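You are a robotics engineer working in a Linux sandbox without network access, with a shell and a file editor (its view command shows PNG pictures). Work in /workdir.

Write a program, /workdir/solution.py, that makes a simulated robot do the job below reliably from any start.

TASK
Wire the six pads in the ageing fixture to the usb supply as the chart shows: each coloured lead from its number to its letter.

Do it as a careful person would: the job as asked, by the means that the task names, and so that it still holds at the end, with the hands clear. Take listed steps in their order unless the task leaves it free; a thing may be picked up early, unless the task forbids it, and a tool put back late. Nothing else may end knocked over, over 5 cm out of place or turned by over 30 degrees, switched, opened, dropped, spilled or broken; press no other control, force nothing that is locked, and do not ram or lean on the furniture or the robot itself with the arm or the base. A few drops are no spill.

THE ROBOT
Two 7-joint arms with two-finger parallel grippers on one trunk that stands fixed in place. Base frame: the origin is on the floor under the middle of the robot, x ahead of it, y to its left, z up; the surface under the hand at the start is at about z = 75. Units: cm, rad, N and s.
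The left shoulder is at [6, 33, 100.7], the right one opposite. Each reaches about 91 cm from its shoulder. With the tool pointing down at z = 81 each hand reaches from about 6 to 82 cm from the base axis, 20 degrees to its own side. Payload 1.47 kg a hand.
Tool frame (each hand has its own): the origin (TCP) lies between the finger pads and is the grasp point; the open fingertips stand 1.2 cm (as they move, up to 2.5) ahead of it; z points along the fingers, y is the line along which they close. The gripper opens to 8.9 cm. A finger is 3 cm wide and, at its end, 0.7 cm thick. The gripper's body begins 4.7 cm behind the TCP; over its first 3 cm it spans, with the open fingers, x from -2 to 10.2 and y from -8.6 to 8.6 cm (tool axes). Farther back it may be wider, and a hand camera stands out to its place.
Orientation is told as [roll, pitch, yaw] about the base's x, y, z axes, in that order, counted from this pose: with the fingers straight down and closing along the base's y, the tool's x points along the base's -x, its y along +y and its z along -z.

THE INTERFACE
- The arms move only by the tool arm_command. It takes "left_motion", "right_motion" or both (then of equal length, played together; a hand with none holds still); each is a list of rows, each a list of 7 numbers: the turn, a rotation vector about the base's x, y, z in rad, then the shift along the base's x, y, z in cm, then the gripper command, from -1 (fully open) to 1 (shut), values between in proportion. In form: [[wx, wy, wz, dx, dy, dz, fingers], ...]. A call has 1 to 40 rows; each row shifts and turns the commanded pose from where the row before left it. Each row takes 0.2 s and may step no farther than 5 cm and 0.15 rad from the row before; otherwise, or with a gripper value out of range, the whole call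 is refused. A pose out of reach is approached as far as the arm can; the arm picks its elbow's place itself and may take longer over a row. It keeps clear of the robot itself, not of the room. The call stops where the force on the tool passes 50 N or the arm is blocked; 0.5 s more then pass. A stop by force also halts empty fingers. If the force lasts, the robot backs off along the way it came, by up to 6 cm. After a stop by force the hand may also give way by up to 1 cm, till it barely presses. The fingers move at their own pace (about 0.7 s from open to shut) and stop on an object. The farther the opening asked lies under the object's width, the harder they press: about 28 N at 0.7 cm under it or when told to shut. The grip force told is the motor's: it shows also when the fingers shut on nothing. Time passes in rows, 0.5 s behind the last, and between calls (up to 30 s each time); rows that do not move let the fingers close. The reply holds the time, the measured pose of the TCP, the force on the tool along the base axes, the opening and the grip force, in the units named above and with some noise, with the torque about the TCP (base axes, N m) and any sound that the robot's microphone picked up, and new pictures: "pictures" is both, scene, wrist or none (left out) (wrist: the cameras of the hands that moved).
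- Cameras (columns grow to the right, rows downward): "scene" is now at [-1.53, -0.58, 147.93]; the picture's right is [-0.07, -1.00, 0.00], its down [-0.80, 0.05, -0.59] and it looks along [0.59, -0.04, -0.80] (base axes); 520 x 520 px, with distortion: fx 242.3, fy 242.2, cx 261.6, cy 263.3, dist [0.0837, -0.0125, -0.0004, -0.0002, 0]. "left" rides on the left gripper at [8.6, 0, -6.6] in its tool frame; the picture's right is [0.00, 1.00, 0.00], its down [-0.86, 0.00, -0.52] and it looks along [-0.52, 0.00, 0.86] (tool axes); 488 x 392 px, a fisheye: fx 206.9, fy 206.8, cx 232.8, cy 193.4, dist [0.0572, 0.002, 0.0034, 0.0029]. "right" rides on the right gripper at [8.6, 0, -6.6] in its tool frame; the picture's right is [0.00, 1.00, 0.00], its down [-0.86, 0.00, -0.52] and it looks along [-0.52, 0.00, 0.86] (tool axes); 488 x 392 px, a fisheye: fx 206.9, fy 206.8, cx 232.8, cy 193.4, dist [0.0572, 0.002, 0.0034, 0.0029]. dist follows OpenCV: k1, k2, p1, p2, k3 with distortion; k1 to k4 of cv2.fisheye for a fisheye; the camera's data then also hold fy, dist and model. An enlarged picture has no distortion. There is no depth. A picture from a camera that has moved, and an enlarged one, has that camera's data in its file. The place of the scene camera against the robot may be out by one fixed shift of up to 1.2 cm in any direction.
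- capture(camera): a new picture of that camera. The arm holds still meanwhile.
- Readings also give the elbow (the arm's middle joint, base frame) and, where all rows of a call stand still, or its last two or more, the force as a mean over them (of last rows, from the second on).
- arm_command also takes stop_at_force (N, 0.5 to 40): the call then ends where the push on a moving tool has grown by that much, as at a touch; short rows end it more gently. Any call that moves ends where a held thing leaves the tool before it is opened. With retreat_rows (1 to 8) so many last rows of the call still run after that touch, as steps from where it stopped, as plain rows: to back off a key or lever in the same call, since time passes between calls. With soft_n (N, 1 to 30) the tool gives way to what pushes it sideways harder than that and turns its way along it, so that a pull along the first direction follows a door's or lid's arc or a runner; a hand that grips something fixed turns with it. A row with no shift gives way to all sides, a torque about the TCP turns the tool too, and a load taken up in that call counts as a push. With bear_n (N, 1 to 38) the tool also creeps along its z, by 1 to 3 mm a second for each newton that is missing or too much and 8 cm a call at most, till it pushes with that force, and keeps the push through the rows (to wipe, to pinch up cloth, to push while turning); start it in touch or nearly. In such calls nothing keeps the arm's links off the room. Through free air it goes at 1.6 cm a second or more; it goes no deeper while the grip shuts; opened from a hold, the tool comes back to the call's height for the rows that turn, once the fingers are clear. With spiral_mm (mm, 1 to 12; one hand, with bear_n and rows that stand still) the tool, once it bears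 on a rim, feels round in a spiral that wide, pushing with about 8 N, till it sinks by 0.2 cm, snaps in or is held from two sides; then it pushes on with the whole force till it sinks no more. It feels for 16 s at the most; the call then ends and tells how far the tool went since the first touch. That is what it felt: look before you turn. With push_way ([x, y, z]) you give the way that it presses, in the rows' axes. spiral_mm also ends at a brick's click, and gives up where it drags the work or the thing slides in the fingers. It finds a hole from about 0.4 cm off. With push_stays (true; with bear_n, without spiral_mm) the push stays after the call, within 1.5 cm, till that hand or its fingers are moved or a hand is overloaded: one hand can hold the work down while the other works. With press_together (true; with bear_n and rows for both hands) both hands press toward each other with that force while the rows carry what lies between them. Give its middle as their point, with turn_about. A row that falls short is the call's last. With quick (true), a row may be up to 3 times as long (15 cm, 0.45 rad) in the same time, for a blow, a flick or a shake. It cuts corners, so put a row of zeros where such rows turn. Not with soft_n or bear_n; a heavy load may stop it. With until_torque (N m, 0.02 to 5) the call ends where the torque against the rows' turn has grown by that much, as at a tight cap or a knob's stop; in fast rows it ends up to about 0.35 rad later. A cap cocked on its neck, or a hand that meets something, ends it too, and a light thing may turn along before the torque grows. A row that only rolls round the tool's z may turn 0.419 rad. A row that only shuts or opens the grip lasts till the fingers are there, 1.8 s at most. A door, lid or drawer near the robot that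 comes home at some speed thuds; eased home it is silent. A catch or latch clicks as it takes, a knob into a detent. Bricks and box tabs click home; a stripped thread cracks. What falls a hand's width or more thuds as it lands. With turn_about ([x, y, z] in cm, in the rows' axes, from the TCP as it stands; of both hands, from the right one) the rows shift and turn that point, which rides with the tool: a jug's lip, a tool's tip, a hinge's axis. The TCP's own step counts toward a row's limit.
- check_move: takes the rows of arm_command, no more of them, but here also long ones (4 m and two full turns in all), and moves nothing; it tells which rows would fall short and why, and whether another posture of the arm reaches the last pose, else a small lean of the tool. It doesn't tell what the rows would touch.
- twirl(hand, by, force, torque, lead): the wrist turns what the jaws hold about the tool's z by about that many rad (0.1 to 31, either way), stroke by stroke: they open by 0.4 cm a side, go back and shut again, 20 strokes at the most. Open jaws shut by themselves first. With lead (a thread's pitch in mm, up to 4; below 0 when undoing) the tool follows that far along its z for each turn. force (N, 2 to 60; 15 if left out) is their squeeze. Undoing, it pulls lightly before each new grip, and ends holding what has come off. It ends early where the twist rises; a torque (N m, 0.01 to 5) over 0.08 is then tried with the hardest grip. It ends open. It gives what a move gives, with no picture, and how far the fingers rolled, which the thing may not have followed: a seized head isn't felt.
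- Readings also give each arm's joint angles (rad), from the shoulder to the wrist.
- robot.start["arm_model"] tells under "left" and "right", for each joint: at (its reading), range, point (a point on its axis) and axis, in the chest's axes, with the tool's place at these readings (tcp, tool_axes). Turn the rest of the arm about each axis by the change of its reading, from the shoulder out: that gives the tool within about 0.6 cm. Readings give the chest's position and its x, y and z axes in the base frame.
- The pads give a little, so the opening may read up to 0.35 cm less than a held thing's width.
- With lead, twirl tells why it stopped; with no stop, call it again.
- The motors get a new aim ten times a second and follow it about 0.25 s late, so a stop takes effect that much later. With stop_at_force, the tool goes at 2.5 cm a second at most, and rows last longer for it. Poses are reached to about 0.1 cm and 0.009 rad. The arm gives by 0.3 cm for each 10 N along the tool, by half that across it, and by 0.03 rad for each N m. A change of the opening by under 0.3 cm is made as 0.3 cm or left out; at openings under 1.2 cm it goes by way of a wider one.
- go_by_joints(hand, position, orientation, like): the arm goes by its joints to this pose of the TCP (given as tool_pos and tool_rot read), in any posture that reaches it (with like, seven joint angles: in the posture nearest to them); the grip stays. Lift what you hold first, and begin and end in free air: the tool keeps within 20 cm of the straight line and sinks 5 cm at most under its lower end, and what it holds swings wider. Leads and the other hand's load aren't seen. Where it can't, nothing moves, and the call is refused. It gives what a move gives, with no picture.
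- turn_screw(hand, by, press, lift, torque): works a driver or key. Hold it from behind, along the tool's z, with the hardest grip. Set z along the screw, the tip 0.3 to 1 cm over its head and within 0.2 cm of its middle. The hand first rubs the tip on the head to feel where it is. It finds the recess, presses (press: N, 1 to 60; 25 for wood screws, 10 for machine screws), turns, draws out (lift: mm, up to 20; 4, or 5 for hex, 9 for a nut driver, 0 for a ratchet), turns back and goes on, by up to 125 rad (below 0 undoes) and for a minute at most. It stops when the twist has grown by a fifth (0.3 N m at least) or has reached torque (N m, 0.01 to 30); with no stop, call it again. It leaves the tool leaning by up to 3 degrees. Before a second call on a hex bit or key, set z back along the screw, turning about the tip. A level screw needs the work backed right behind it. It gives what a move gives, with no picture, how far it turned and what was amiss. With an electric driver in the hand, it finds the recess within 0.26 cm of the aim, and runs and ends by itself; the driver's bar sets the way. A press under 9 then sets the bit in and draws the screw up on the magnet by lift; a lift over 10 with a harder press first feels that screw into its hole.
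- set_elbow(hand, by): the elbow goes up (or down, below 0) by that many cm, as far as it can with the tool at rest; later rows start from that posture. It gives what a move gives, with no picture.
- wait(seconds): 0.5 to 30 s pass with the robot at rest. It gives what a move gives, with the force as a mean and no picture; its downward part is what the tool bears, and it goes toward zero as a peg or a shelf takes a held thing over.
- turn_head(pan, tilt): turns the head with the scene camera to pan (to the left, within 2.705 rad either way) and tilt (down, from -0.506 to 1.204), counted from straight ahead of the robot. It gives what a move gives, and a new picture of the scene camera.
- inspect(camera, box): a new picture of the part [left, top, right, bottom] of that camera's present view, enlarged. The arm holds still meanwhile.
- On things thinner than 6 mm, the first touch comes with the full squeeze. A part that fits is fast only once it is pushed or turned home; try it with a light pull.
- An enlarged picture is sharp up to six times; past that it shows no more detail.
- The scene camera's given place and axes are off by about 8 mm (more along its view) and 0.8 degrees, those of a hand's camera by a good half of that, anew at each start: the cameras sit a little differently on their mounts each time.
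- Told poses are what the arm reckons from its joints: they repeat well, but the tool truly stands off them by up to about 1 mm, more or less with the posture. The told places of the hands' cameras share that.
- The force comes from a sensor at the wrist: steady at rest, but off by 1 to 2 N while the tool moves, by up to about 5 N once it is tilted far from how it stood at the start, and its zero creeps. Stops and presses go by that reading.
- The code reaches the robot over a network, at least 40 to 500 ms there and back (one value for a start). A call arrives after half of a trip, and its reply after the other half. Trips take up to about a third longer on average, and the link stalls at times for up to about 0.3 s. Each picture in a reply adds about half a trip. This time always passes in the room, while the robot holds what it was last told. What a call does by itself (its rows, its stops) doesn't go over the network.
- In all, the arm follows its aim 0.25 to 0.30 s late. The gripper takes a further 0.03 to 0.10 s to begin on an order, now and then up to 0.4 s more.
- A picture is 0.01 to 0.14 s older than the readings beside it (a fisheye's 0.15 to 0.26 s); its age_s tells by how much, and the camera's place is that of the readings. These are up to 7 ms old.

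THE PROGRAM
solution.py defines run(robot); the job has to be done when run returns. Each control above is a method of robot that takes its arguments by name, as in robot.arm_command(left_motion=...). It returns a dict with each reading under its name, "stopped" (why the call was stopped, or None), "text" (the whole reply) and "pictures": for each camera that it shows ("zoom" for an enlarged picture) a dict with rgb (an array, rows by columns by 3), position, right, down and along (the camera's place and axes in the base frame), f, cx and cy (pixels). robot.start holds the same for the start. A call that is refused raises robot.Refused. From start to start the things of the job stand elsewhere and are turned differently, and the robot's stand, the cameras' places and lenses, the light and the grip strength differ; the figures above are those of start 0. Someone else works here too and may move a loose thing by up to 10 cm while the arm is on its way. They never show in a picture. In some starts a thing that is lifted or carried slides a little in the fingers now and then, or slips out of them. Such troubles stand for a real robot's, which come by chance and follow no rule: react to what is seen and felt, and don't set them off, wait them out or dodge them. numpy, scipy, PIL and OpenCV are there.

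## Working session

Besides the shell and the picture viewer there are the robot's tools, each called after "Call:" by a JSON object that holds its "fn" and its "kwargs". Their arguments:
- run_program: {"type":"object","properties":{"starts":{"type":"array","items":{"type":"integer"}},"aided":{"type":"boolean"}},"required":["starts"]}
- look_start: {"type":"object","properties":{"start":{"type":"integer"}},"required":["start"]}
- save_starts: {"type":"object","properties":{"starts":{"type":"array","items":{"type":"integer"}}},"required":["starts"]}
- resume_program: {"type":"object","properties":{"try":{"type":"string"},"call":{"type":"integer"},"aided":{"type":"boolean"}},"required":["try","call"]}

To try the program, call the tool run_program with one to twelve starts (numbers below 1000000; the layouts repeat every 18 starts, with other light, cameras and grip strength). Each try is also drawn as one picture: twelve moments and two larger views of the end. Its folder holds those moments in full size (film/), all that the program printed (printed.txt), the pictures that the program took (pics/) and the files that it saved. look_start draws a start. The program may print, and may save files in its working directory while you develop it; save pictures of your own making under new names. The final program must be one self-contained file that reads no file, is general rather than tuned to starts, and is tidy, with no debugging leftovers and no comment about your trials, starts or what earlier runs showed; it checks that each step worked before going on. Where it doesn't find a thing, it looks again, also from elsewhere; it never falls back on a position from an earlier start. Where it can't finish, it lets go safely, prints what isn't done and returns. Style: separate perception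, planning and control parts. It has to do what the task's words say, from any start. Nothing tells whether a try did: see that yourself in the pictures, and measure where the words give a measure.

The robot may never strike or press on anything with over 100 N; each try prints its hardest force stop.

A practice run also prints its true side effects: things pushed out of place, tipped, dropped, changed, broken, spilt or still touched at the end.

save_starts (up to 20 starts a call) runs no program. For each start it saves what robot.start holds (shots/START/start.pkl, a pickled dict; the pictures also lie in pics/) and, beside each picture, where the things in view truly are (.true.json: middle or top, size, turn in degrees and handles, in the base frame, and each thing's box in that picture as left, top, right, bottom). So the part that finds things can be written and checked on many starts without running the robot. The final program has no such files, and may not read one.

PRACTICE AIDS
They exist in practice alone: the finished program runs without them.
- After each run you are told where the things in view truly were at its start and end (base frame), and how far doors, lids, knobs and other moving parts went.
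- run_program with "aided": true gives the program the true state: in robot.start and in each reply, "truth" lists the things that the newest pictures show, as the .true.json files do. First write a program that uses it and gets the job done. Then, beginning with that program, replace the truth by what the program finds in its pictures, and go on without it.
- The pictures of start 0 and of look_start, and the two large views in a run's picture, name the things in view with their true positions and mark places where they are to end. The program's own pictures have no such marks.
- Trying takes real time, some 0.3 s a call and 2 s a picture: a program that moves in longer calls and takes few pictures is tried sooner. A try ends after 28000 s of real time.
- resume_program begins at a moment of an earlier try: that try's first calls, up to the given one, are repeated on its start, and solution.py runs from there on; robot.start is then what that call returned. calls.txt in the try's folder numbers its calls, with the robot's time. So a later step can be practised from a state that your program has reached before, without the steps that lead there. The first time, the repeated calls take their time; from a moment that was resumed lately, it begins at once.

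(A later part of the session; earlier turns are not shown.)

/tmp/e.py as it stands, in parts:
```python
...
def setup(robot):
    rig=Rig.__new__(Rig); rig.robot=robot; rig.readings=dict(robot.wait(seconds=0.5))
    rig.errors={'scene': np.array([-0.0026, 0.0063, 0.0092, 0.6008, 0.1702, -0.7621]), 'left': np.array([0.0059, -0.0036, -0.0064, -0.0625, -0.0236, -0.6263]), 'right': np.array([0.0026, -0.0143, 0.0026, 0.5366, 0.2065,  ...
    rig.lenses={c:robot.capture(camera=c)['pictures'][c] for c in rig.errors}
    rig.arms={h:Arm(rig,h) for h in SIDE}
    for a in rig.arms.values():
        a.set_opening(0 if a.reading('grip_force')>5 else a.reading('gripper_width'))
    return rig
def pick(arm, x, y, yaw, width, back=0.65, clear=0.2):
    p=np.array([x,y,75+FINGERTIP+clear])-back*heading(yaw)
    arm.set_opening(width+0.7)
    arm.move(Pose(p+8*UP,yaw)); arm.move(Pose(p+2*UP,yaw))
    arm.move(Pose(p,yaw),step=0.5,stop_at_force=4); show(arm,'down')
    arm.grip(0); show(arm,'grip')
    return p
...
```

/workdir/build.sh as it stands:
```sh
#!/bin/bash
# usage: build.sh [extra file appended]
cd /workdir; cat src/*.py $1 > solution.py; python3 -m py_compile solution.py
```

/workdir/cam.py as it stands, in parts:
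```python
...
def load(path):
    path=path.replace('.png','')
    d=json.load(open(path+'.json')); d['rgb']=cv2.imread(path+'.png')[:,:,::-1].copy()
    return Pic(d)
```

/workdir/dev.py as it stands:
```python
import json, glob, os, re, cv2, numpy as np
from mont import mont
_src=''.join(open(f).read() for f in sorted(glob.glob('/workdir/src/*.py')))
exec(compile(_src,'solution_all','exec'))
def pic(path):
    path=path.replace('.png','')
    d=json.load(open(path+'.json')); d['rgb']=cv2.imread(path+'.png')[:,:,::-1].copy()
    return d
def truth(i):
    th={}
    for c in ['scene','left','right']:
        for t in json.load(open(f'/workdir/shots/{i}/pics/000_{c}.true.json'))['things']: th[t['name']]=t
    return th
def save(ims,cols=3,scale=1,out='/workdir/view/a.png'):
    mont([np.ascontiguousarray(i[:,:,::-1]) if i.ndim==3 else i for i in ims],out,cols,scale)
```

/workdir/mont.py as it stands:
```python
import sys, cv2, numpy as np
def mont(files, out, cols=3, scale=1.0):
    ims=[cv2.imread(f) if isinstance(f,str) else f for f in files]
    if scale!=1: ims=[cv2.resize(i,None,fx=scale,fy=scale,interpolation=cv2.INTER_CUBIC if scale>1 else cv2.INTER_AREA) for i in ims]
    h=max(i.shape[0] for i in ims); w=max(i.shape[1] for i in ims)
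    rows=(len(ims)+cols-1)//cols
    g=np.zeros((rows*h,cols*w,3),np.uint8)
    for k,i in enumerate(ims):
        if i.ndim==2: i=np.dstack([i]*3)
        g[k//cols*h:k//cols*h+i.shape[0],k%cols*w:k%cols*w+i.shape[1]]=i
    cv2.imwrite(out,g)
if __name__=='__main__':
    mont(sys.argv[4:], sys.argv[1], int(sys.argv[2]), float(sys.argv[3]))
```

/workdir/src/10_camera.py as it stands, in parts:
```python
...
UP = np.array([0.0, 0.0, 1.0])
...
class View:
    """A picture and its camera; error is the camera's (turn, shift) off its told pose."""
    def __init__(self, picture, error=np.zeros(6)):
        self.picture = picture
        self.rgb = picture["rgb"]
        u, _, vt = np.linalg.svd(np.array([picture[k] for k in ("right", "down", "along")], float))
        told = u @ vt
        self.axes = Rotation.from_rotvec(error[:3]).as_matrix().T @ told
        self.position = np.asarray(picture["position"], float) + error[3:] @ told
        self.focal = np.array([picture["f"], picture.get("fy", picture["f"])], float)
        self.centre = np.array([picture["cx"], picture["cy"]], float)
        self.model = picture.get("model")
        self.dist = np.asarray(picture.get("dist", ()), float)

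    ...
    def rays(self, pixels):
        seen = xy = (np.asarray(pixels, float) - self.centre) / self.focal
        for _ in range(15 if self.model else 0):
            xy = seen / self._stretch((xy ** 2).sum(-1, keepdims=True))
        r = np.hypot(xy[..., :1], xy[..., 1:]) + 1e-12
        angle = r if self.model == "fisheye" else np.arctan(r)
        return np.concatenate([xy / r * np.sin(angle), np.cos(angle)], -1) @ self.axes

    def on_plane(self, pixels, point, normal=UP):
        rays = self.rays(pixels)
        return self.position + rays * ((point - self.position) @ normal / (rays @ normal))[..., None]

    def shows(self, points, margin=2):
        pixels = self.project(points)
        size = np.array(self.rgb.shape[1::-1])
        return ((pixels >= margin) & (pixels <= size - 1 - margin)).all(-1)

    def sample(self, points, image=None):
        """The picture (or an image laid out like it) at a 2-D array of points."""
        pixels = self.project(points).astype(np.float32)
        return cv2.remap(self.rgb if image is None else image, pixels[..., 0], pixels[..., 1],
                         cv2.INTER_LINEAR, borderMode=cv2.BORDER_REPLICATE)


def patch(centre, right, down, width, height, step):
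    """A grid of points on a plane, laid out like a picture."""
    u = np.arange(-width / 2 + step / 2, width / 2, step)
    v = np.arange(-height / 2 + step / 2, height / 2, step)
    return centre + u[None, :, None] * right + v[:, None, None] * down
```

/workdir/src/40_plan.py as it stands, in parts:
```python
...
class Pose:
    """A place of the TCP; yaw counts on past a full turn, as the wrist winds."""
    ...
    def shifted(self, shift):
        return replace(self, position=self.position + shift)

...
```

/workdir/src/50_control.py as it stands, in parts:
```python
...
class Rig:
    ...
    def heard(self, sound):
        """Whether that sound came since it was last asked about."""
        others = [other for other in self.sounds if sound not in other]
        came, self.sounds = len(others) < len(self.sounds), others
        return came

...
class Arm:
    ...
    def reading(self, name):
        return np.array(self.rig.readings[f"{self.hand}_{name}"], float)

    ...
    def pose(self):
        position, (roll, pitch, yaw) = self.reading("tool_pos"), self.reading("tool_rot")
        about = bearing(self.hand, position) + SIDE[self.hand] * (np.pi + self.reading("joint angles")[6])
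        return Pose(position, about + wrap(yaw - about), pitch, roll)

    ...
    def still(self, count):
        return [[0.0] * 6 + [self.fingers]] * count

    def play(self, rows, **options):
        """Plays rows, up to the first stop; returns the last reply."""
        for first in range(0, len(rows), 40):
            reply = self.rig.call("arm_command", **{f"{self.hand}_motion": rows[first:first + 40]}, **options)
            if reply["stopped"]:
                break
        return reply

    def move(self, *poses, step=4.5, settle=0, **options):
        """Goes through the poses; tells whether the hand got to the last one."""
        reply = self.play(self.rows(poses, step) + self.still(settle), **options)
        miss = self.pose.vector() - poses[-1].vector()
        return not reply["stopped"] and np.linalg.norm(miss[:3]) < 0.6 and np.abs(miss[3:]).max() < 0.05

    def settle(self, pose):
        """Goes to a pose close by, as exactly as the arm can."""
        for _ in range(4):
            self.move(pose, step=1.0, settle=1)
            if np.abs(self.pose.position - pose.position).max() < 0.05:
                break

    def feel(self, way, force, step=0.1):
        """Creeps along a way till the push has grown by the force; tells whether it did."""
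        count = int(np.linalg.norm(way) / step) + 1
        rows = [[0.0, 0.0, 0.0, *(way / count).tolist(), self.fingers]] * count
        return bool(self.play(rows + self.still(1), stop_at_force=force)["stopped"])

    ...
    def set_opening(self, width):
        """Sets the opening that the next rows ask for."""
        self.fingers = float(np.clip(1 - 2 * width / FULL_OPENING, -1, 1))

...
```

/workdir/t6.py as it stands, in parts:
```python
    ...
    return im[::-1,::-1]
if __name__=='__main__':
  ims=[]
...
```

```bash
cd /workdir; head -120 runs/014_start0/log.txt | cut -c1-170
```

```text
[6, 4, 2, 6, 5, 6, 5, 3, 6, 3, 5, 5, 5, 5, 5, 4] [Panel(centre=array([63.53103028, 10.44367877, 79.23157916]), yaw=np.float64(-0.003718011139723644)), Panel(centre=array(
[6, 3] {'scene': [-0.0027, 0.003, 0.0104, 0.9362, 0.1179, -0.5044], 'left': [0.0036, -0.003, -0.003, -0.1399, -0.0558, -0.6711], 'right': [0.0024, -0.0171, 0.0035, 0.591,
57 0 small blue (58.6 -18.5) 107deg s1.23 | r direct w1.3 off-0.7 z0.20 yaw-253 lean-0.09 esc0.0 cost0.8 []
  close ['wide blue (58.5 -18.5) 109deg s0.76', 'small blue (58.4 -18.3) 108deg s1.33']
  grip small blue (58.4 -18.3) 108deg s1.33 | r direct w1.3 off-0.7 z0.42 yaw-252 lean-0.09 esc0.0 cost1.0
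  down 0.43 87s [58.44, -18.99, 78.38, -0.09, 0.0, -4.41] F [-0.4, -0.1, 0.5] w 1.96 0.0 stopped in row 7 (right hand): the force on the tool changed by as much as was as
97 0 small white (58.4 7.1) -81deg s1.41 | r direct w1.3 off-0.7 z0.20 yaw-81 lean0.09 esc0.0 cost1.1 []
  close ['wide white (58.1 7.2) -83deg s0.76', 'small white (58.1 7.0) -82deg s1.39']
  grip small white (58.1 7.0) -82deg s1.39 | r direct w1.3 off-0.7 z0.20 yaw-82 lean0.09 esc0.0 cost0.5
  down 0.28 120s [57.82, 7.74, 78.01, 0.09, 0.0, -1.43] F [-0.6, -0.3, 0.1] w 1.96 0.0 stopped in row 8 (right hand): the force on the tool changed by as much as was aske
  grip 122s [57.92, 7.8, 78.27, 0.09, 0.0, -1.43] F [0.2, -0.1, 3.1] w 0.0 20.1 
130 0 small red (56.4 -6.6) -77deg s1.55 | r direct w1.3 off-0.7 z0.20 yaw-77 lean0.00 esc0.0 cost0.5 []
  close ['wide red (56.2 -6.4) -79deg s0.75', 'small red (56.3 -6.6) -78deg s1.38']
  grip small red (56.3 -6.6) -78deg s1.38 | r direct w1.3 off-0.7 z0.20 yaw-78 lean0.00 esc0.0 cost0.1
  down -0.05 152s [56.16, -5.89, 77.68, 0.0, 0.0, -1.37] F [0.4, 0.0, 0.1] w 2.07 0.0 
  grip 154s [56.16, -5.89, 77.68, -0.0, 0.0, -1.36] F [0.2, -0.2, 0.0] w 1.31 27.9 
  carried 158s [56.19, -5.87, 84.79, -0.0, 0.0, -1.36] F [0.1, 0.1, -0.2] w 1.31 27.4 
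  carried 165s [59.52, -15.63, 84.74, 0.0, 0.0, -0.01] F [0.5, -0.1, -0.1] w 1.31 28.3 
  touch 0.08
  probe 0 0 [ 0.07  0.03 -0.  ] [-1.4  0.2  0.3]
  probe 0 -0.25 [ 0.   -0.05 -0.33] [-0.5 -0.1  0.1]
  probe 0 0.25 [0.08 0.01 0.08] [-1.8 -0.1 -1.7]
  probe 0.17 0 [-0.11  0.18  0.08] [0.  0.1 0. ]
  probe -0.17 0 [ 0.01 -0.15 -0.09] [-0.3 -0.3  0. ]
  probe 0 -0.5 [ 0.02  0.01 -0.49] [ 0.1  0.1 -0.4]
  probe 0 0.5 [0.03 0.05 0.45] [-1.  -0.1 -0.2]
  probe 0.17 -0.3 [ 0.03  0.19 -0.44] [-0.5  0.2 -0.2]
  probe -0.17 -0.3 [ 0.02 -0.19 -0.3 ] [-0.7 -0.3 -0.3]
  probe 0.17 0.3 [-0.06  0.11  0.08] [-0.9  0.3 -3.4]
  probe -0.17 0.3 [ 0.07 -0.1   0.19] [-0.5  0.1 -0.2]
  lay [ 55.1 -12.9  77.7   0.    0.   -1.4]
  carried 260s [55.07, -12.9, 84.82, 0.0, 0.0, -1.36] F [0.3, 0.1, -0.2] w 1.31 27.4 
271 0 small red (55.3 -13.5) -78deg s1.60 | r direct w1.3 off-0.7 z0.20 yaw-78 lean0.00 esc0.0 cost0.7 []
  close ['wide red (55.1 -13.4) -79deg s0.75', 'small red (55.1 -13.5) -78deg s1.38']
  grip small red (55.1 -13.5) -78deg s1.38 | r direct w1.3 off-0.7 z0.20 yaw-78 lean0.00 esc0.0 cost0.1
  down 0.00 292s [55.04, -12.83, 77.73, 0.0, 0.0, -1.36] F [0.5, -0.1, 0.3] w 2.07 0.0 
  grip 294s [55.04, -12.81, 77.75, 0.0, -0.01, -1.36] F [0.1, 0.1, 0.0] w 1.31 28.0 
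  carried 298s [54.99, -12.84, 84.82, 0.0, -0.01, -1.36] F [0.3, 0.0, -0.1] w 1.31 28.2 
  carried 302s [59.68, -15.78, 84.77, -0.0, 0.0, -0.01] F [0.1, 0.0, -0.1] w 1.31 27.6 
  touch 0.08
  probe 0 0 [0.08 0.04 0.02] [-1.6  0.2  0.8]
  probe 0 -0.25 [-0.    0.04 -0.33] [-0.4 -0.3 -0.3]
  probe 0 0.25 [0.05 0.   0.1 ] [-1.6  0.1 -1.7]
  probe 0.17 0 [-0.09  0.14  0.11] [-0.4  0.3  1.6]
  probe -0.17 0 [ 0.02 -0.17 -0.09] [-0.8 -0.2 -0.3]
  probe 0 -0.5 [ 0.01 -0.   -0.54] [-1.  -0.3  0. ]
  probe 0 0.5 [0.01 0.04 0.53] [-0.4 -0.2 -0.4]
  probe 0.17 -0.3 [ 0.01  0.11 -0.39] [-0.8  0.1 -0.1]
  probe -0.17 -0.3 [ 0.01 -0.22 -0.4 ] [-0.6  0.3  0. ]
  probe 0.17 0.3 [0.12 0.11 0.13] [-2.1  0.1  0. ]
  probe -0.17 0.3 [ 0.04 -0.14  0.13] [-0.5  0.3  0.1]
  lay [ 50.  -18.9  77.7   0.    0.   -1.4]
  carried 399s [50.01, -18.88, 84.88, 0.0, 0.0, -1.37] F [0.1, 0.3, -0.1] w 1.31 27.6 
410 0 wide blue (54.8 -20.1) 106deg s1.26 | l direct w1.6 off-0.6 z0.42 yaw106 lean-0.25 esc0.0 cost1.2 []
  close ['wide blue (54.6 -20.0) 108deg s1.35', 'small blue (54.5 -19.9) 110deg s1.46']
  grip wide blue (54.6 -20.0) 108deg s1.35 | l direct w1.6 off-0.5 z0.42 yaw108 lean-0.25 esc0.0 cost2.1
  down 0.03 433s [54.29, -20.74, 77.98, -0.25, 0.0, 1.89] F [0.2, -0.4, -0.4] w 2.28 0.1 
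  grip 435s [54.28, -20.85, 78.29, -0.25, 0.0, 1.89] F [-1.1, -0.8, 3.6] w 0.0 22.7 
444 0 small red (50.3 -19.5) -83deg s1.56 | r direct w1.3 off-0.7 z0.20 yaw-83 lean0.00 esc0.0 cost0.4 []
  close ['wide red (50.1 -19.5) -79deg s0.80', 'small red (50.1 -19.6) -79deg s1.39']
  grip small red (50.1 -19.6) -79deg s1.39 | r direct w1.3 off-0.7 z0.42 yaw-79 lean0.00 esc2.5 cost0.3
  down 0.03 464s [49.92, -18.86, 77.98, -0.0, 0.0, -1.37] F [0.2, 0.2, -0.2] w 2.07 0.0 
  grip 465s [49.92, -18.86, 77.99, 0.0, 0.0, -1.37] F [0.5, 0.3, 0.3] w 1.31 27.8 
  carried 470s [49.39, -16.42, 84.76, 0.0, -0.0, -1.37] F [0.0, 0.1, -0.5] w 1.31 27.8 
  carried 475s [59.5, -15.69, 84.75, 0.0, 0.0, -0.02] F [0.3, 0.2, 0.2] w 1.31 27.8 
  touch 0.15
  probe 0 0 [0.06 0.01 0.02] [-1.6  0.   1. ]
  probe 0 -0.25 [-0.   -0.02 -0.28] [-0.6  0.1 -0.4]
  probe 0 0.25 [-0.02 -0.01  0.13] [-0.3  0.4 -1.4]
  probe 0.17 0 [0.03 0.19 0.04] [-2.2 -0.2  1.3]
  probe -0.17 0 [ 0.09 -0.03  0.05] [-1.1  0.4  0.2]
  probe 0 -0.5 [ 0.05  0.03 -0.56] [-1.2  0.3 -0.5]
  probe 0 0.5 [0.04 0.01 0.44] [-0.8  0.  -0.4]
  probe 0.17 -0.3 [ 0.06  0.17 -0.37] [-0.7  0.2 -0.5]
  probe -0.17 -0.3 [ 0.04 -0.17 -0.36] [-0.7 -0.1 -0.4]
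  probe 0.17 0.3 [0.04 0.17 0.09] [-0.8  0.  -1.2]
  probe -0.17 0.3 [ 0.04 -0.15  0.21] [-1.1  0.  -0.2]
  lay [ 51.  -25.9  78.    0.    0.   -1.4]
  carried 577s [50.91, -25.98, 84.85, 0.0, 0.0, -1.37] F [0.1, 0.3, -0.4] w 1.31 28.0 
587 0 wide red (51.4 -10.0) -33deg s1.42 | l direct w1.6 off-0.6 z0.42 yaw-33 lean0.00 esc2.5 cost0.1 []
  close ['wide red (51.4 -10.1) -34deg s1.24', 'small red (51.5 -10.2) -37deg s1.38']
  grip wide red (51.4 -10.1) -34deg s1.24 | l direct w1.6 off-0.6 z0.42 yaw-34 lean0.00 esc2.5 cost0.6
  down -0.02 611s [50.98, -9.77, 77.93, 0.0, 0.0, -0.6] F [0.9, 0.3, -0.6] w 2.39 0.1 
  grip 612s [50.99, -9.78, 77.96, 0.0, 0.0, -0.6] F [0.9, 0.2, -0.4] w 1.63 27.6 
  carried 617s [48.96, -8.36, 84.81, 0.0, 0.0, -0.6] F [1.0, 0.4, -0.6] w 1.63 28.1 
  carried 633s [59.31, 21.92, 84.81, -0.0, -0.0, -0.01] F [0.8, 0.2, -0.6] w 1.63 28.1 
  touch 0.19
  probe 0 0 [0.19 0.02 0.  ] [-0.2  0.7 -0.3]
  probe 0 -0.25 [ 0.02  0.   -0.1 ] [-1.4  0.5  2.4]
  probe 0 0.25 [ 0.07 -0.02 -0.05] [ 0.2  0.4 -2.5]
  probe 0.17 0 [ 0.2   0.07 -0.02] [-1.3 -0.7  0.3]
  probe -0.17 0 [ 0.21  0.01 -0.03] [-0.6  0.4 -0.3]
  push [ 0.87  0.03 -0.02] [ 7.5  0.3 -4.3] ['snap']
693 1 small red (51.0 -23.7) -77deg s1.66 | r direct w1.3 off-0.7 z0.20 yaw-77 lean0.00 esc0.0 cost0.3 []
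  close ['small red (51.0 -23.8) -79deg s1.41']
  grip small red (51.0 -23.8) -79deg s1.41 | r direct w1.3 off-0.7 z0.42 yaw-79 lean0.00 esc2.5 cost0.6
  down -0.04 712s [50.82, -23.14, 77.91, -0.01, 0.0, -1.38] F [-0.2, 0.2, -0.1] w 2.07 0.1 
  grip 714s [50.83, -23.14, 77.93, -0.0, 0.0, -1.37] F [0.2, 0.0, -0.2] w 1.27 27.7 
  carried 718s [50.35, -20.67, 84.91, -0.0, 0.0, -1.37] F [0.2, 0.0, -0.3] w 1.27 27.9 
  carried 724s [59.56, -15.7, 84.75, -0.0, 0.0, -0.0] F [0.1, 0.3, -0.1] w 1.31 27.8 
  touch 0.08
  probe 0 0 [-0.02 -0.06  0.01] [-0.9  0.  -0.3]
  probe 0 -0.25 [-0.01 -0.05 -0.33] [-1.1  0.2 -0.4]
  probe 0 0.25 [0.03 0.02 0.08] [-0.8  0.2  0. ]
  probe 0.17 0 [-0.04  0.17 -0.01] [-1.3  0.1  1.1]
  probe -0.17 0 [ 0.05 -0.15 -0.09] [-0.6  0.2 -0.4]
  probe 0 -0.5 [ 0.03  0.07 -0.46] [-1.5  0.  -0.5]
  probe 0 0.5 [ 0.04 -0.04  0.41] [-0.7 -0.2 -0.2]
  probe 0.17 -0.3 [ 0.04  0.24 -0.32] [-0.9 -0.1 -0.4]
  probe -0.17 -0.3 [ 0.01 -0.06 -0.39] [-1.   0.2 -0.2]
  probe 0.17 0.3 [0.01 0.27 0.3 ] [-0.9  0.1 -0.3]
  probe -0.17 0.3 [ 0.04 -0.13  0.25] [-0.5  0.3 -0.2]
  lay [48.8 -8.1 78.   0.   0.  -1.4]
  carried 832s [48.78, -8.15, 84.82, 0.0, -0.0, -1.37] F [-0.2, -0.1, -0.2] w 1.31 28.1 
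844 1 small red (46.6 -9.0) -106deg s1.49 | r direct w1.3 off-0.7 z0.20 yaw-106 lean0.00 esc0.0 cost0.5 []
  close ['small red (46.5 -9.1) -107deg s1.39']
  grip small red (46.5 -9.1) -107deg s1.39 | r direct w1.3 off-0.7 z0.20 yaw-107 lean0.00 esc0.0 cost0.2
  down 0.03 862s [46.66, -8.46, 77.76, 0.0, 0.0, -1.87] F [-0.4, 0.1, -0.1] w 2.13 0.1 
  grip 864s [46.65, -8.46, 77.76, 0.0, 0.0, -1.87] F [-0.2, 0.2, -0.1] w 1.27 27.7 
  carried 868s [46.7, -8.5, 84.8, 0.0, 0.0, -1.87] F [-0.4, 0.3, -0.2] w 1.27 27.5 
```

```bash
cd /workdir
tail -n +121 runs/014_start0/log.txt | grep -v -E "probe|close|carried.*w 1.[0-9]+ 2[0-9.]+ $|^  grip [sw]" | sed -E 's/\[[-0-9., ]+\] F//; s/stopped in row//; s/the force on the tool changed by as much as was as.*/FORCE/' | cut -c1-125 | head -130
```

```text
  touch 0.10
  lay [51.7 -9.5 77.7  0.   0.  -1.9]
982 1 small red (50.9 -10.4) -60deg s1.59 | r direct w1.3 off-1.4 z0.20 yaw-60 lean0.00 esc0.0 cost1.0 []
  down 0.06 1000s  [-0.3, 0.3, 0.2] w 2.07 0.2 
  grip 1002s  [-0.3, 0.0, 0.1] w 1.27 27.8 
  touch 0.08
  lay [55.5 -8.9 78.   0.   0.  -1. ]
1124 1 small red (55.3 -9.9) -30deg s1.40 | r direct w1.3 off-0.7 z0.20 yaw-30 lean0.00 esc0.0 cost0.2 []
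  down -0.04 1141s  [-0.5, 0.5, 0.0] w 2.13 0.2 
  grip 1142s  [-0.1, 0.3, 0.1] w 1.27 27.8 
  touch 0.11
  lay [ 51.7 -12.5  77.7   0.    0.   -0.6]
1261 1 small red (52.2 -12.9) -31deg s1.45 | r direct w1.3 off-0.7 z0.20 yaw-31 lean0.00 esc0.0 cost0.3 []
  down -0.04 1282s  [-0.2, 0.5, -0.4] w 2.07 0.1 
  grip 1284s  [-0.4, 0.5, -0.3] w 1.31 27.4 
  touch 0.08
  push [0.74 0.08 0.15] [-1.4  0.5 -1.4] ['snap']
1391 2 small orange (45.8 -14.3) 75deg s1.67 | r direct w1.3 off-0.7 z0.20 yaw-285 lean0.00 esc0.0 cost0.5 []
  down 0.00 1418s  [-0.4, 0.8, -0.5] w 2.13 0.1 
  grip 1420s  [-0.3, 0.7, -0.3] w 1.27 27.9 
  touch 0.30
  lay [ 49.5 -17.9  77.7   0.    0.   -5. ]
1563 2 small black (43.9 6.7) -73deg s1.06 | r direct w1.3 off-0.7 z0.20 yaw-73 lean0.00 esc0.0 cost0.1 []
  down 0.07 1583s  [0.1, 0.9, -0.6] w 2.07 0.0 
  grip 1584s  [0.0, 0.9, -0.2] w 1.27 28.0 
  touch 0.23
  lay [48.5  6.4 77.7  0.   0.  -1.3]
1745 2 small black (50.2 7.1) -62deg s0.86 | r direct w1.3 off-0.7 z0.20 yaw-62 lean0.00 esc0.0 cost0.1 []
  down -0.05 1767s  [-0.3, 1.1, -0.7] w 2.07 0.0 
  grip 1769s  [0.2, 1.1, 2.4] w 0.8 27.6 
1776 2 small yellow (41.9 -5.9) 71deg s1.77 | r direct w1.3 off-0.7 z0.42 yaw-289 lean0.00 esc2.5 cost0.5 []
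  down -0.03 1797s  [-0.2, 0.8, -0.4] w 2.07 0.0 
  grip 1799s  [-0.2, 0.9, -0.8] w 1.31 27.8 
  touch 0.18
  lay [45.5 -7.5 78.   0.   0.  -5. ]
1934 2 small yellow (47.0 -6.2) 137deg s1.52 | r direct w1.3 off-0.7 z0.42 yaw-223 lean0.00 esc2.5 cost0.6 []
  down 0.03 1955s  [-0.5, 1.1, 0.1] w 2.13 0.3 
  grip 1957s  [1.1, 0.8, 1.6] w 0.84 28.0 
1968 2 small blue (58.6 -18.5) 107deg s1.24 | r direct w1.3 off-0.7 z0.20 yaw-253 lean-0.09 esc0.0 cost4.8 []
  down 0.45 1991s  [-0.5, 0.9, -1.2] w 2.07 0.1  7 (right hand): FORCE
2001 2 small white (58.4 7.0) -82deg s1.43 | r direct w1.3 off-0.7 z0.20 yaw-82 lean0.09 esc0.0 cost5.4 []
  down 0.39 2023s  [-1.0, 0.7, -0.2] w 2.13 0.1  8 (right hand): FORCE
2031 2 wide yellow (37.4 -4.1) 101deg s1.69 | l direct w1.6 off-0.6 z0.20 yaw101 lean0.00 esc0.0 cost0.3 []
  down 0.02 2050s  [2.1, 0.9, -1.3] w 2.43 0.4 
  grip 2052s  [0.9, 0.2, 1.9] w 1.63 28.3 
  touch -1.29
2082 2 wide yellow (60.4 18.4) 33deg s1.56 | l direct w1.6 off-0.5 z0.43 yaw33 lean-0.17 esc2.5 cost0.8 []
  down -0.01 2104s  [2.3, 0.8, -1.5] w 2.39 0.0 
  grip 2105s  [2.1, 0.5, -1.5] w 1.67 27.9 
  touch 0.31
  lay [46.7 17.3 78.   0.   0.   0.5]
2220 2 wide yellow (47.1 17.7) 20deg s1.46 | l direct w1.6 off-0.6 z0.20 yaw20 lean0.00 esc0.0 cost0.2 []
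  down 0.08 2237s  [2.2, 0.7, -1.7] w 2.43 0.1 
  grip 2239s  [1.6, 1.3, 0.6] w 1.63 28.0 
  touch 0.18
  push [0.87 0.01 0.  ] [ 8.9 -0.6 -5.8] ['snap']
2274 3 small yellow (47.9 -5.0) 62deg s1.53 | r direct w1.3 off-0.7 z0.42 yaw-298 lean0.00 esc2.5 cost1.0 []
  down -0.03 2295s  [-0.4, 0.9, -1.1] w 2.13 0.1 
  grip 2296s  [-0.2, 0.7, -1.1] w 0.8 28.3 
2308 3 small yellow (47.8 -5.0) 58deg s1.50 | r direct w1.3 off-0.7 z0.42 yaw-302 lean0.00 esc2.5 cost4.9 []
  down 0.02 2332s  [-0.5, 0.6, -1.2] w 2.13 0.0 
  grip 2333s  [-0.9, 0.9, 0.7] w 0.8 27.8 
2345 3 small black (50.1 7.2) -54deg s0.84 | r direct w1.3 off-0.7 z0.20 yaw-54 lean0.00 esc0.0 cost4.1 []
  down 0.04 2361s  [-0.2, 0.9, -1.2] w 2.07 0.1 
  grip 2363s  [-0.5, 0.6, 1.7] w 0.8 27.6 
2370 3 small yellow (47.8 -5.0) 56deg s1.52 | l MOVE w1.3 off0.5 z0.42 yaw56 lean0.00 esc2.5 cost6.9 []
  down -0.03 2388s  [2.1, 0.7, -1.7] w 2.03 0.1 
  grip 2389s  [2.0, 0.9, -1.9] w 0.8 27.3 
2398 3 small yellow (47.8 -5.0) 57deg s1.48 | l MOVE w1.3 off0.4 z0.42 yaw57 lean0.00 esc2.5 cost6.9 []
  down 0.50 2416s  [2.3, 1.2, -1.4] w 1.84 1.0  7 (left hand): FORCE
2424 3 small orange (48.1 -12.7) 114deg s1.20 | r direct w1.3 off-0.7 z0.20 yaw-246 lean0.00 esc0.0 cost3.9 []
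  down 0.00 2444s  [-0.2, 0.8, -1.1] w 2.13 0.1 
  grip 2446s  [0.0, 0.5, -1.2] w 0.8 27.7 
2456 3 small orange (48.1 -12.7) 114deg s1.18 | r direct w1.3 off-1.0 z0.20 yaw-246 lean0.00 esc0.0 cost3.5 []
  down 0.02 2479s  [-0.3, 0.6, -1.2] w 2.07 0.0 
  grip 2480s  [-0.2, 0.7, -0.9] w 0.8 27.8 
2490 3 small orange (47.9 -12.8) 115deg s1.19 | r direct w1.3 off-1.1 z0.20 yaw-245 lean0.00 esc0.0 cost3.7 []
  down -0.09 2512s  [-0.2, 0.7, -1.0] w 2.07 0.1 
  grip 2513s  [-0.3, 0.9, -1.2] w 0.8 28.0 
2524 3 wide orange (43.1 -10.6) 93deg s1.43 | l direct w1.6 off-1.3 z0.42 yaw93 lean0.00 esc2.5 cost3.1 []
  down 0.59 2542s  [2.2, 0.8, -1.2] w 2.39 0.2  6 (left hand): FORCE
2550 3 small white (58.4 7.0) -82deg s1.42 | r MOVE w1.3 off-1.7 z0.20 yaw-82 lean0.09 esc0.0 cost6.9 []
  down 0.05 2572s  [-0.4, 0.4, -1.3] w 2.07 0.2 
  grip 2573s  [-0.3, 0.4, -1.0] w 1.31 28.5 
  lay [48.7  2.8 77.7  0.   0.  -1.4]
2596 3 small white (49.2 1.1) -107deg s1.52 | r direct w1.3 off-0.7 z0.20 yaw-107 lean0.00 esc0.0 cost0.2 []
  down -0.02 2617s  [-0.3, 0.7, -1.3] w 2.13 0.1 
  grip 2618s  [-0.2, 0.6, -1.2] w 1.31 28.0 
  touch 0.19
  lay [44.8  3.7 78.   0.   0.  -1.7]
2764 3 small white (44.5 3.4) -86deg s1.51 | r direct w1.3 off-0.7 z0.20 yaw-86 lean0.00 esc0.0 cost1.2 []
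  down 0.02 2781s  [-0.6, 0.1, -0.9] w 2.07 0.0 
  grip 2782s  [-0.4, 0.7, -0.6] w 1.31 27.9 
  touch 0.15
  lay [49.1  1.  78.   0.   0.  -1.5]
2918 3 small white (49.2 0.6) -66deg s1.70 | r direct w1.3 off-0.7 z0.20 yaw-66 lean0.00 esc0.0 cost4.1 []
  down -0.04 2936s  [-0.4, 0.6, -1.1] w 2.13 0.1 
  grip 2937s  [-1.5, -0.2, 2.0] w 0.8 27.8 
2945 3 small white (49.6 0.9) -62deg s1.69 | r direct w1.3 off-1.4 z0.20 yaw-62 lean0.00 esc0.0 cost4.8 []
  down 0.07 2965s  [-0.2, 0.5, -1.2] w 2.07 0.1 
  grip 2966s  [-1.6, -0.1, 2.4] w 0.84 28.0 
2974 3 small white (49.9 1.0) -60deg s1.67 | r direct w1.3 off-0.7 z0.20 yaw-60 lean0.00 esc0.0 cost4.1 []
  down 0.02 2992s  [-0.2, 0.4, -1.3] w 2.13 0.0 
  grip 2993s  [-0.4, 0.4, -0.9] w 0.8 28.1 
3001 3 small white (50.3 1.3) -57deg s1.66 | r direct w1.3 off-0.7 z0.42 yaw-57 lean0.00 esc2.5 cost0.1 []
  down 0.00 3019s  [-0.3, 0.2, -1.0] w 1.27 0.1 
  grip 3021s  [0.0, 0.2, -1.4] w 0.25 27.5 
  carried 3027s  [-0.3, 0.4, -1.4] w 0.25 27.6 
  lay [50.8 -9.4 77.5  0.   0.  -1.1]
  carried 3039s  [-0.4, 0.5, -1.2] w 0.25 28.1 
3050 3 small white (52.9 -12.5) -53deg s1.63 | r direct w1.3 off-0.7 z0.20 yaw-53 lean0.00 esc0.0 cost0.1 []
  down 0.06 3067s  [-0.4, 0.5, -1.2] w 1.96 0.1 
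  grip 3069s  [-0.2, 0.4, -0.8] w 1.37 27.8 
  touch 0.13
  lay [ 48.8 -21.4  78.    0.    0.   -0.9]
3193 3 small white (49.9 -22.3) -63deg s1.68 | r direct w1.3 off-0.7 z0.20 yaw-63 lean0.00 esc0.0 cost0.1 []
  down -0.08 3214s  [-0.4, 0.1, -1.5] w 2.13 0.1 
  grip 3215s  [-0.6, 0.1, -1.3] w 1.52 27.1 
```

View /workdir/runs/014_start0/film.png

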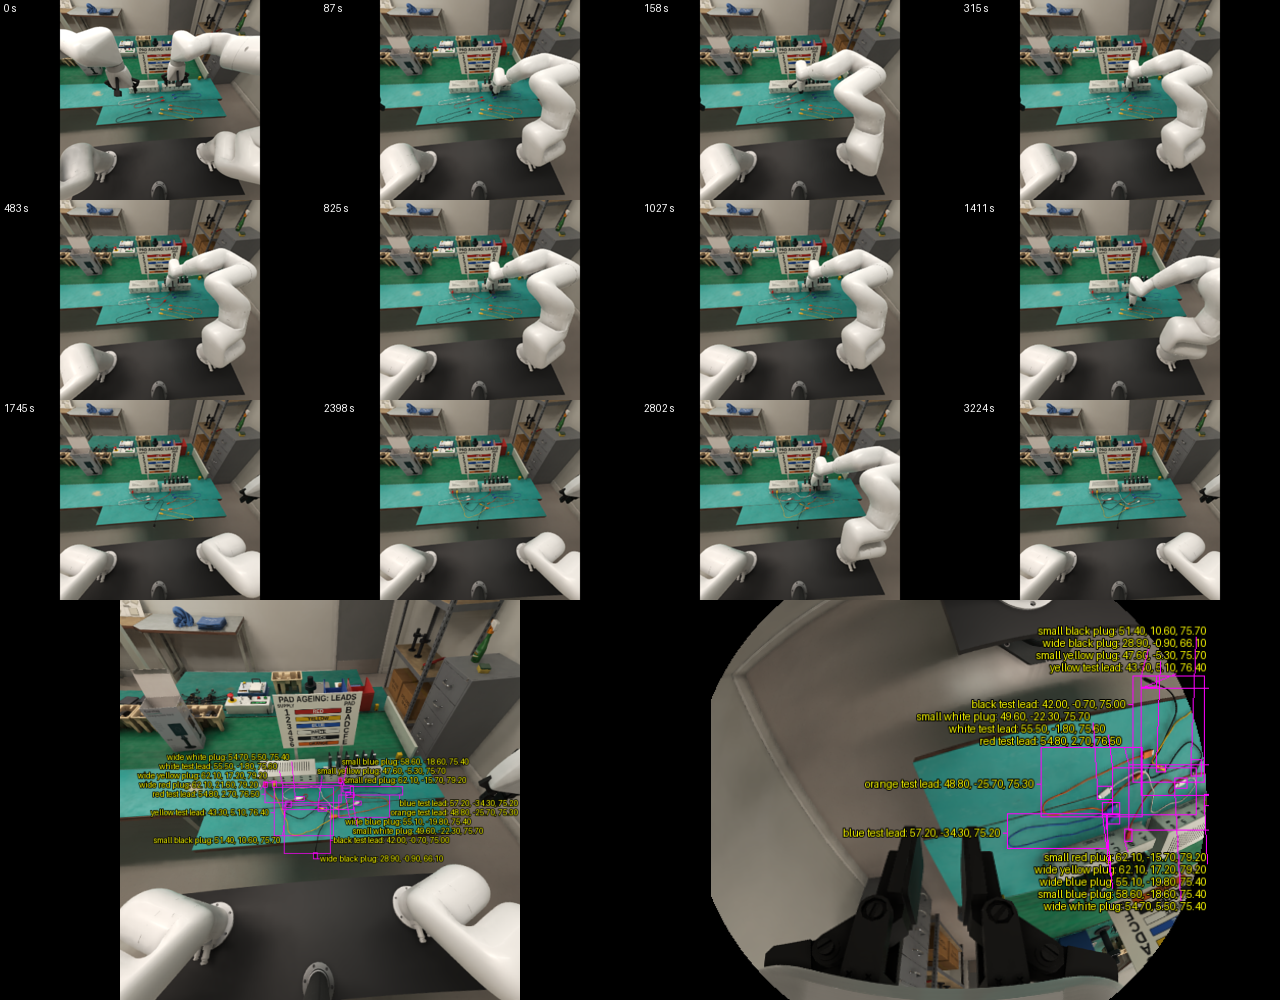

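```bash
cd /workdir
cat > ov.py <<'EOF'
from dev import *
import sys
def overviews(run):
    zs=sorted(glob.glob(f'runs/{run}/pics/*zoom.png'),key=lambda f:int(os.path.basename(f).split('_')[0]))
    js=[json.load(open(z.replace('.png','.json'))) for z in zs]
    out=[]
    for i in range(len(zs)-1):
        a,b=js[i],js[i+1]
        if a['position'][2]>130 and b['position'][2]>130 and int(os.path.basename(zs[i]).split('_')[0])>25 and a['along'][1]<b['along'][1]-0.2: out.append((zs[i],zs[i+1]))
    return out
def render(pair,step,size=(76,40)):
    vs=[View(pic(z)) for z in pair]
    c=np.mean([v.on_plane(v.centre,np.array([0,0,75.])) for v in vs],0)
    P=patch(np.array([c[0]+2,c[1],75.5]),np.array([0,-1.,0]),np.array([-1.,0,0]),*size,step)
    out=np.zeros(P.shape,np.uint8)
    for v in vs:
        m=v.shows(P); out[m]=v.sample(P)[m]
    return out
if __name__=='__main__':
    o=overviews(sys.argv[1]); print(len(o))
    idx=[int(a) for a in sys.argv[2:]] or range(len(o))
    n=len(idx); cols=1 if n==1 else 2 if n<=6 else 3; step=76/(1500/cols) if n>1 else 0.07
    ims=[]
    for i in idx:
        im=render(o[i],step); cv2.putText(im,str(i),(4,18),0,0.6,(255,255,0),2); ims.append(im)
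    if os.path.exists('view/a.png'): os.remove('view/a.png')
    save(ims,cols,1)
EOF
python3 ov.py 014_start0 3 4 6 7 11 12 13 14 15 17 20 22
```

```text
0Traceback (most recent call last):
  File "/workdir/ov.py", line 25, in <module>
    im=render(o[i],step); cv2.putText(im,str(i),(4,18),0,0.6,(255,255,0),2); ims.append(im)
              ~^^^
IndexError: list index out of range
```

View /workdir/view/a.png

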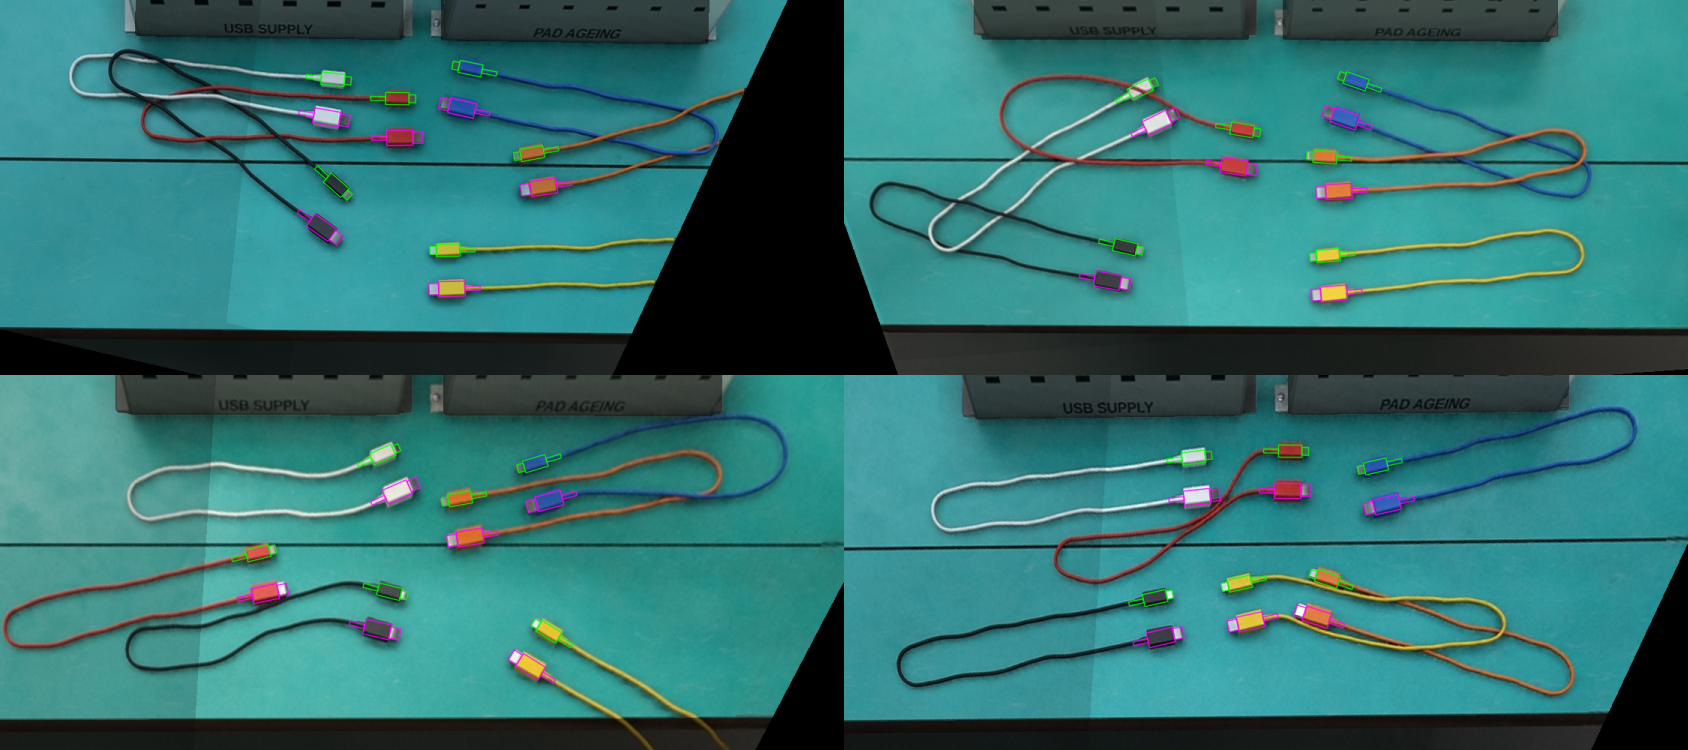

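```bash
cd /workdir && ls runs/014_start0/ runs/014_start0/film; ls runs/014_start0/pics/*.png | wc -l; ls runs/014_start0/pics/*.png | xargs -n1 basename | tr '\n' ' ' | cut -c1-900; du -sh runs; df -h . | tail -1
```

```text
runs/014_start0/:
calls.txt
film
film.png
log.txt
pics
printed.txt
solution.py

runs/014_start0/film:
00_0s.png
01_87s.png
02_158s.png
03_315s.png
04_483s.png
05_825s.png
06_1027s.png
07_1411s.png
08_1745s.png
09_2398s.png
10_2802s.png
11_3224s.png
308
000_left.png 000_right.png 000_scene.png 004_zoom.png 005_zoom.png 006_zoom.png 007_zoom.png 010_left.png 012_left.png 015_left.png 017_left.png 020_left.png 022_left.png 026_right.png 029_right.png 031_right.png 034_right.png 036_right.png 039_right.png 041_zoom.png 043_zoom.png 046_zoom.png 059_zoom.png 060_zoom.png 063_zoom.png 077_zoom.png 078_zoom.png 081_zoom.png 1002_zoom.png 1008_zoom.png 100_zoom.png 1012_zoom.png 1016_zoom.png 1020_zoom.png 1024_zoom.png 1033_zoom.png 1034_zoom.png 1037_zoom.png 1045_zoom.png 1046_zoom.png 1048_zoom.png 104_zoom.png 1057_zoom.png 1058_zoom.png 1060_zoom.png 1070_zoom.png 1071_zoom.png 1073_zoom.png 1088_zoom.png 1089_zoom.png 1091_zoom.png 109_zoom.png 1107_zoom.png 1111_zoom.png 1115_zoom.png 1122_zoom.png 1127_zoom.png 1133_zoom.png 1137_zoom.png 1143_zoom.png 1147_zoom.png 1152_zoom.png 1156_zoom.png 115_zoom.png 1164_zoom.png 1165_zoom.png 
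271M	runs
/dev/vda        252G  1.7G   80G   3% /
```

```bash
cd /workdir && python3 - <<'EOF'
s=open('ov.py').read()
s=s.replace("a['along'][1]<b['along'][1]-0.2","mid(a)[1]<mid(b)[1]-0.2").replace("def overviews","def mid(j): return View({**j,'rgb':None}).rays(np.array([260.,260.]))\ndef overviews").replace("v.on_plane(v.centre,","v.on_plane(np.array([260.,260.]),")
s=s.replace("if __name__=='__main__':\n","if __name__=='__main__':\n    if os.path.exists('view/a.png'): os.remove('view/a.png')\n")
open('ov.py','w').write(s)
EOF
python3 ov.py 014_start0 3 4 6 7 11 12 13 14 15 17 20 22
```

```text
41
```

View /workdir/view/a.png

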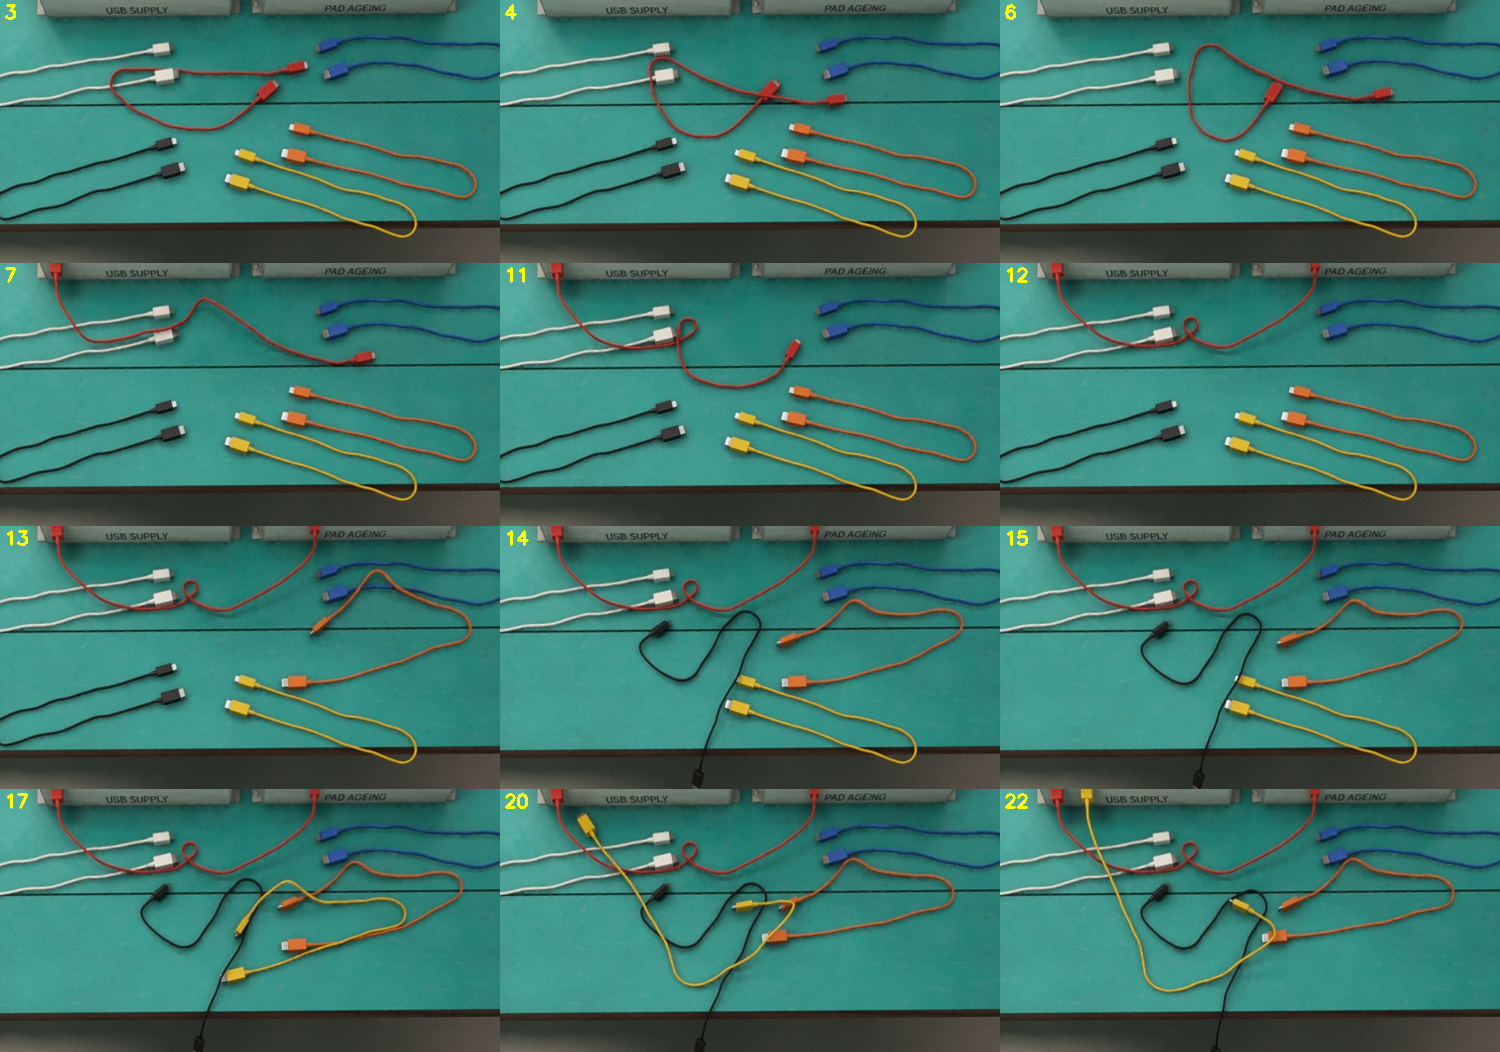

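```bash
cd /workdir
sed -i 's/rig=Rig.__new__(Rig); rig.robot=robot;/rig=Rig.__new__(Rig); rig.sounds=[]; rig.robot=robot;/' expbase.py
cat > exp6.py <<'EOF'
def tipof(arm,lever): 
    p=arm.pose; return p.position+Rotation.from_euler('xyz',[p.roll,p.pitch,p.yaw]).as_matrix()@lever
def run(robot):
    rig=setup(robot); L,R=rig.arms['left'],rig.arms['right']
    R.set_opening(2.0); face=63.40
    R.move(Pose(np.array([52,-12.8,85.]),-1.57))
    for yaw,lean,z in ((-1.57,0,77.75),(-1.57,0,78.2),(-1.57,0.09,77.8),(-1.57,0.17,77.9),(-1.57,0.25,78.0),(-1.57,0.35,78.1),(-1.0,0,77.75),(-2.1,0,77.75),(-3.14,0,77.75)):
        p=Pose(np.array([55 if yaw>-2 else 51,-12.8,z]),yaw,0,lean)
        R.move(p.shifted(5*UP),p,step=3); R.settle(p)
        hit=R.feel(np.array([9.,0,0]),3,step=0.4)
        print(yaw,lean,z,hit,'gap %.2f z %.2f'%(face-R.pose.position[0],R.pose.position[2]),R.reading('wrist_force'),R.reading('wrist_torque'))
        R.move(p,p.shifted(5*UP),step=3)
    for lean in (0,0.17,0.3):
        p=Pose(np.array([55,-12.8,78.6]),-1.57,0,lean); R.move(p.shifted(5*UP),p,step=3)
        R.feel(-1.5*UP,2.5); print('table',lean,R.pose.position[2],R.opening); R.move(p.shifted(3*UP))
    p=pick(R,56.3,-6.5,np.radians(-78),1.3)
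    R.move(Pose(p+6*UP,np.radians(-78)),step=1.5)
    y=-22.487+6.75
    R.move(Pose(np.array([56,y,84]),0))
    tip=np.array([1.95+0.7,0,-(p[2]-75.4)])
    for dz,n in ((1,5),(0.05,7)):
        at=np.array([face,y,79.21+dz])-tip
        R.move(Pose(at-[1,0,0],0)); R.settle(Pose(at-[0.2,0,0],0))
        for i in range(n):
            r=R.play([[0,0,0,0.2,0,0,1]]+R.still(2))
            print(dz,'%.1f'%(0.2*i),(tipof(R,tip)-[face,y,79.21]).round(2),R.reading('wrist_force'),rig.heard('snap'))
        R.play([[0,0,0,-0.2,0,0,1]]*(n if dz==1 else 2)+R.still(2)); print((tipof(R,tip)-[face,y,79.21]).round(2),R.reading('wrist_force'))
EOF
cat expbase.py exp6.py > /tmp/e.py && ./build.sh /tmp/e.py
```

```text
(no output)
```

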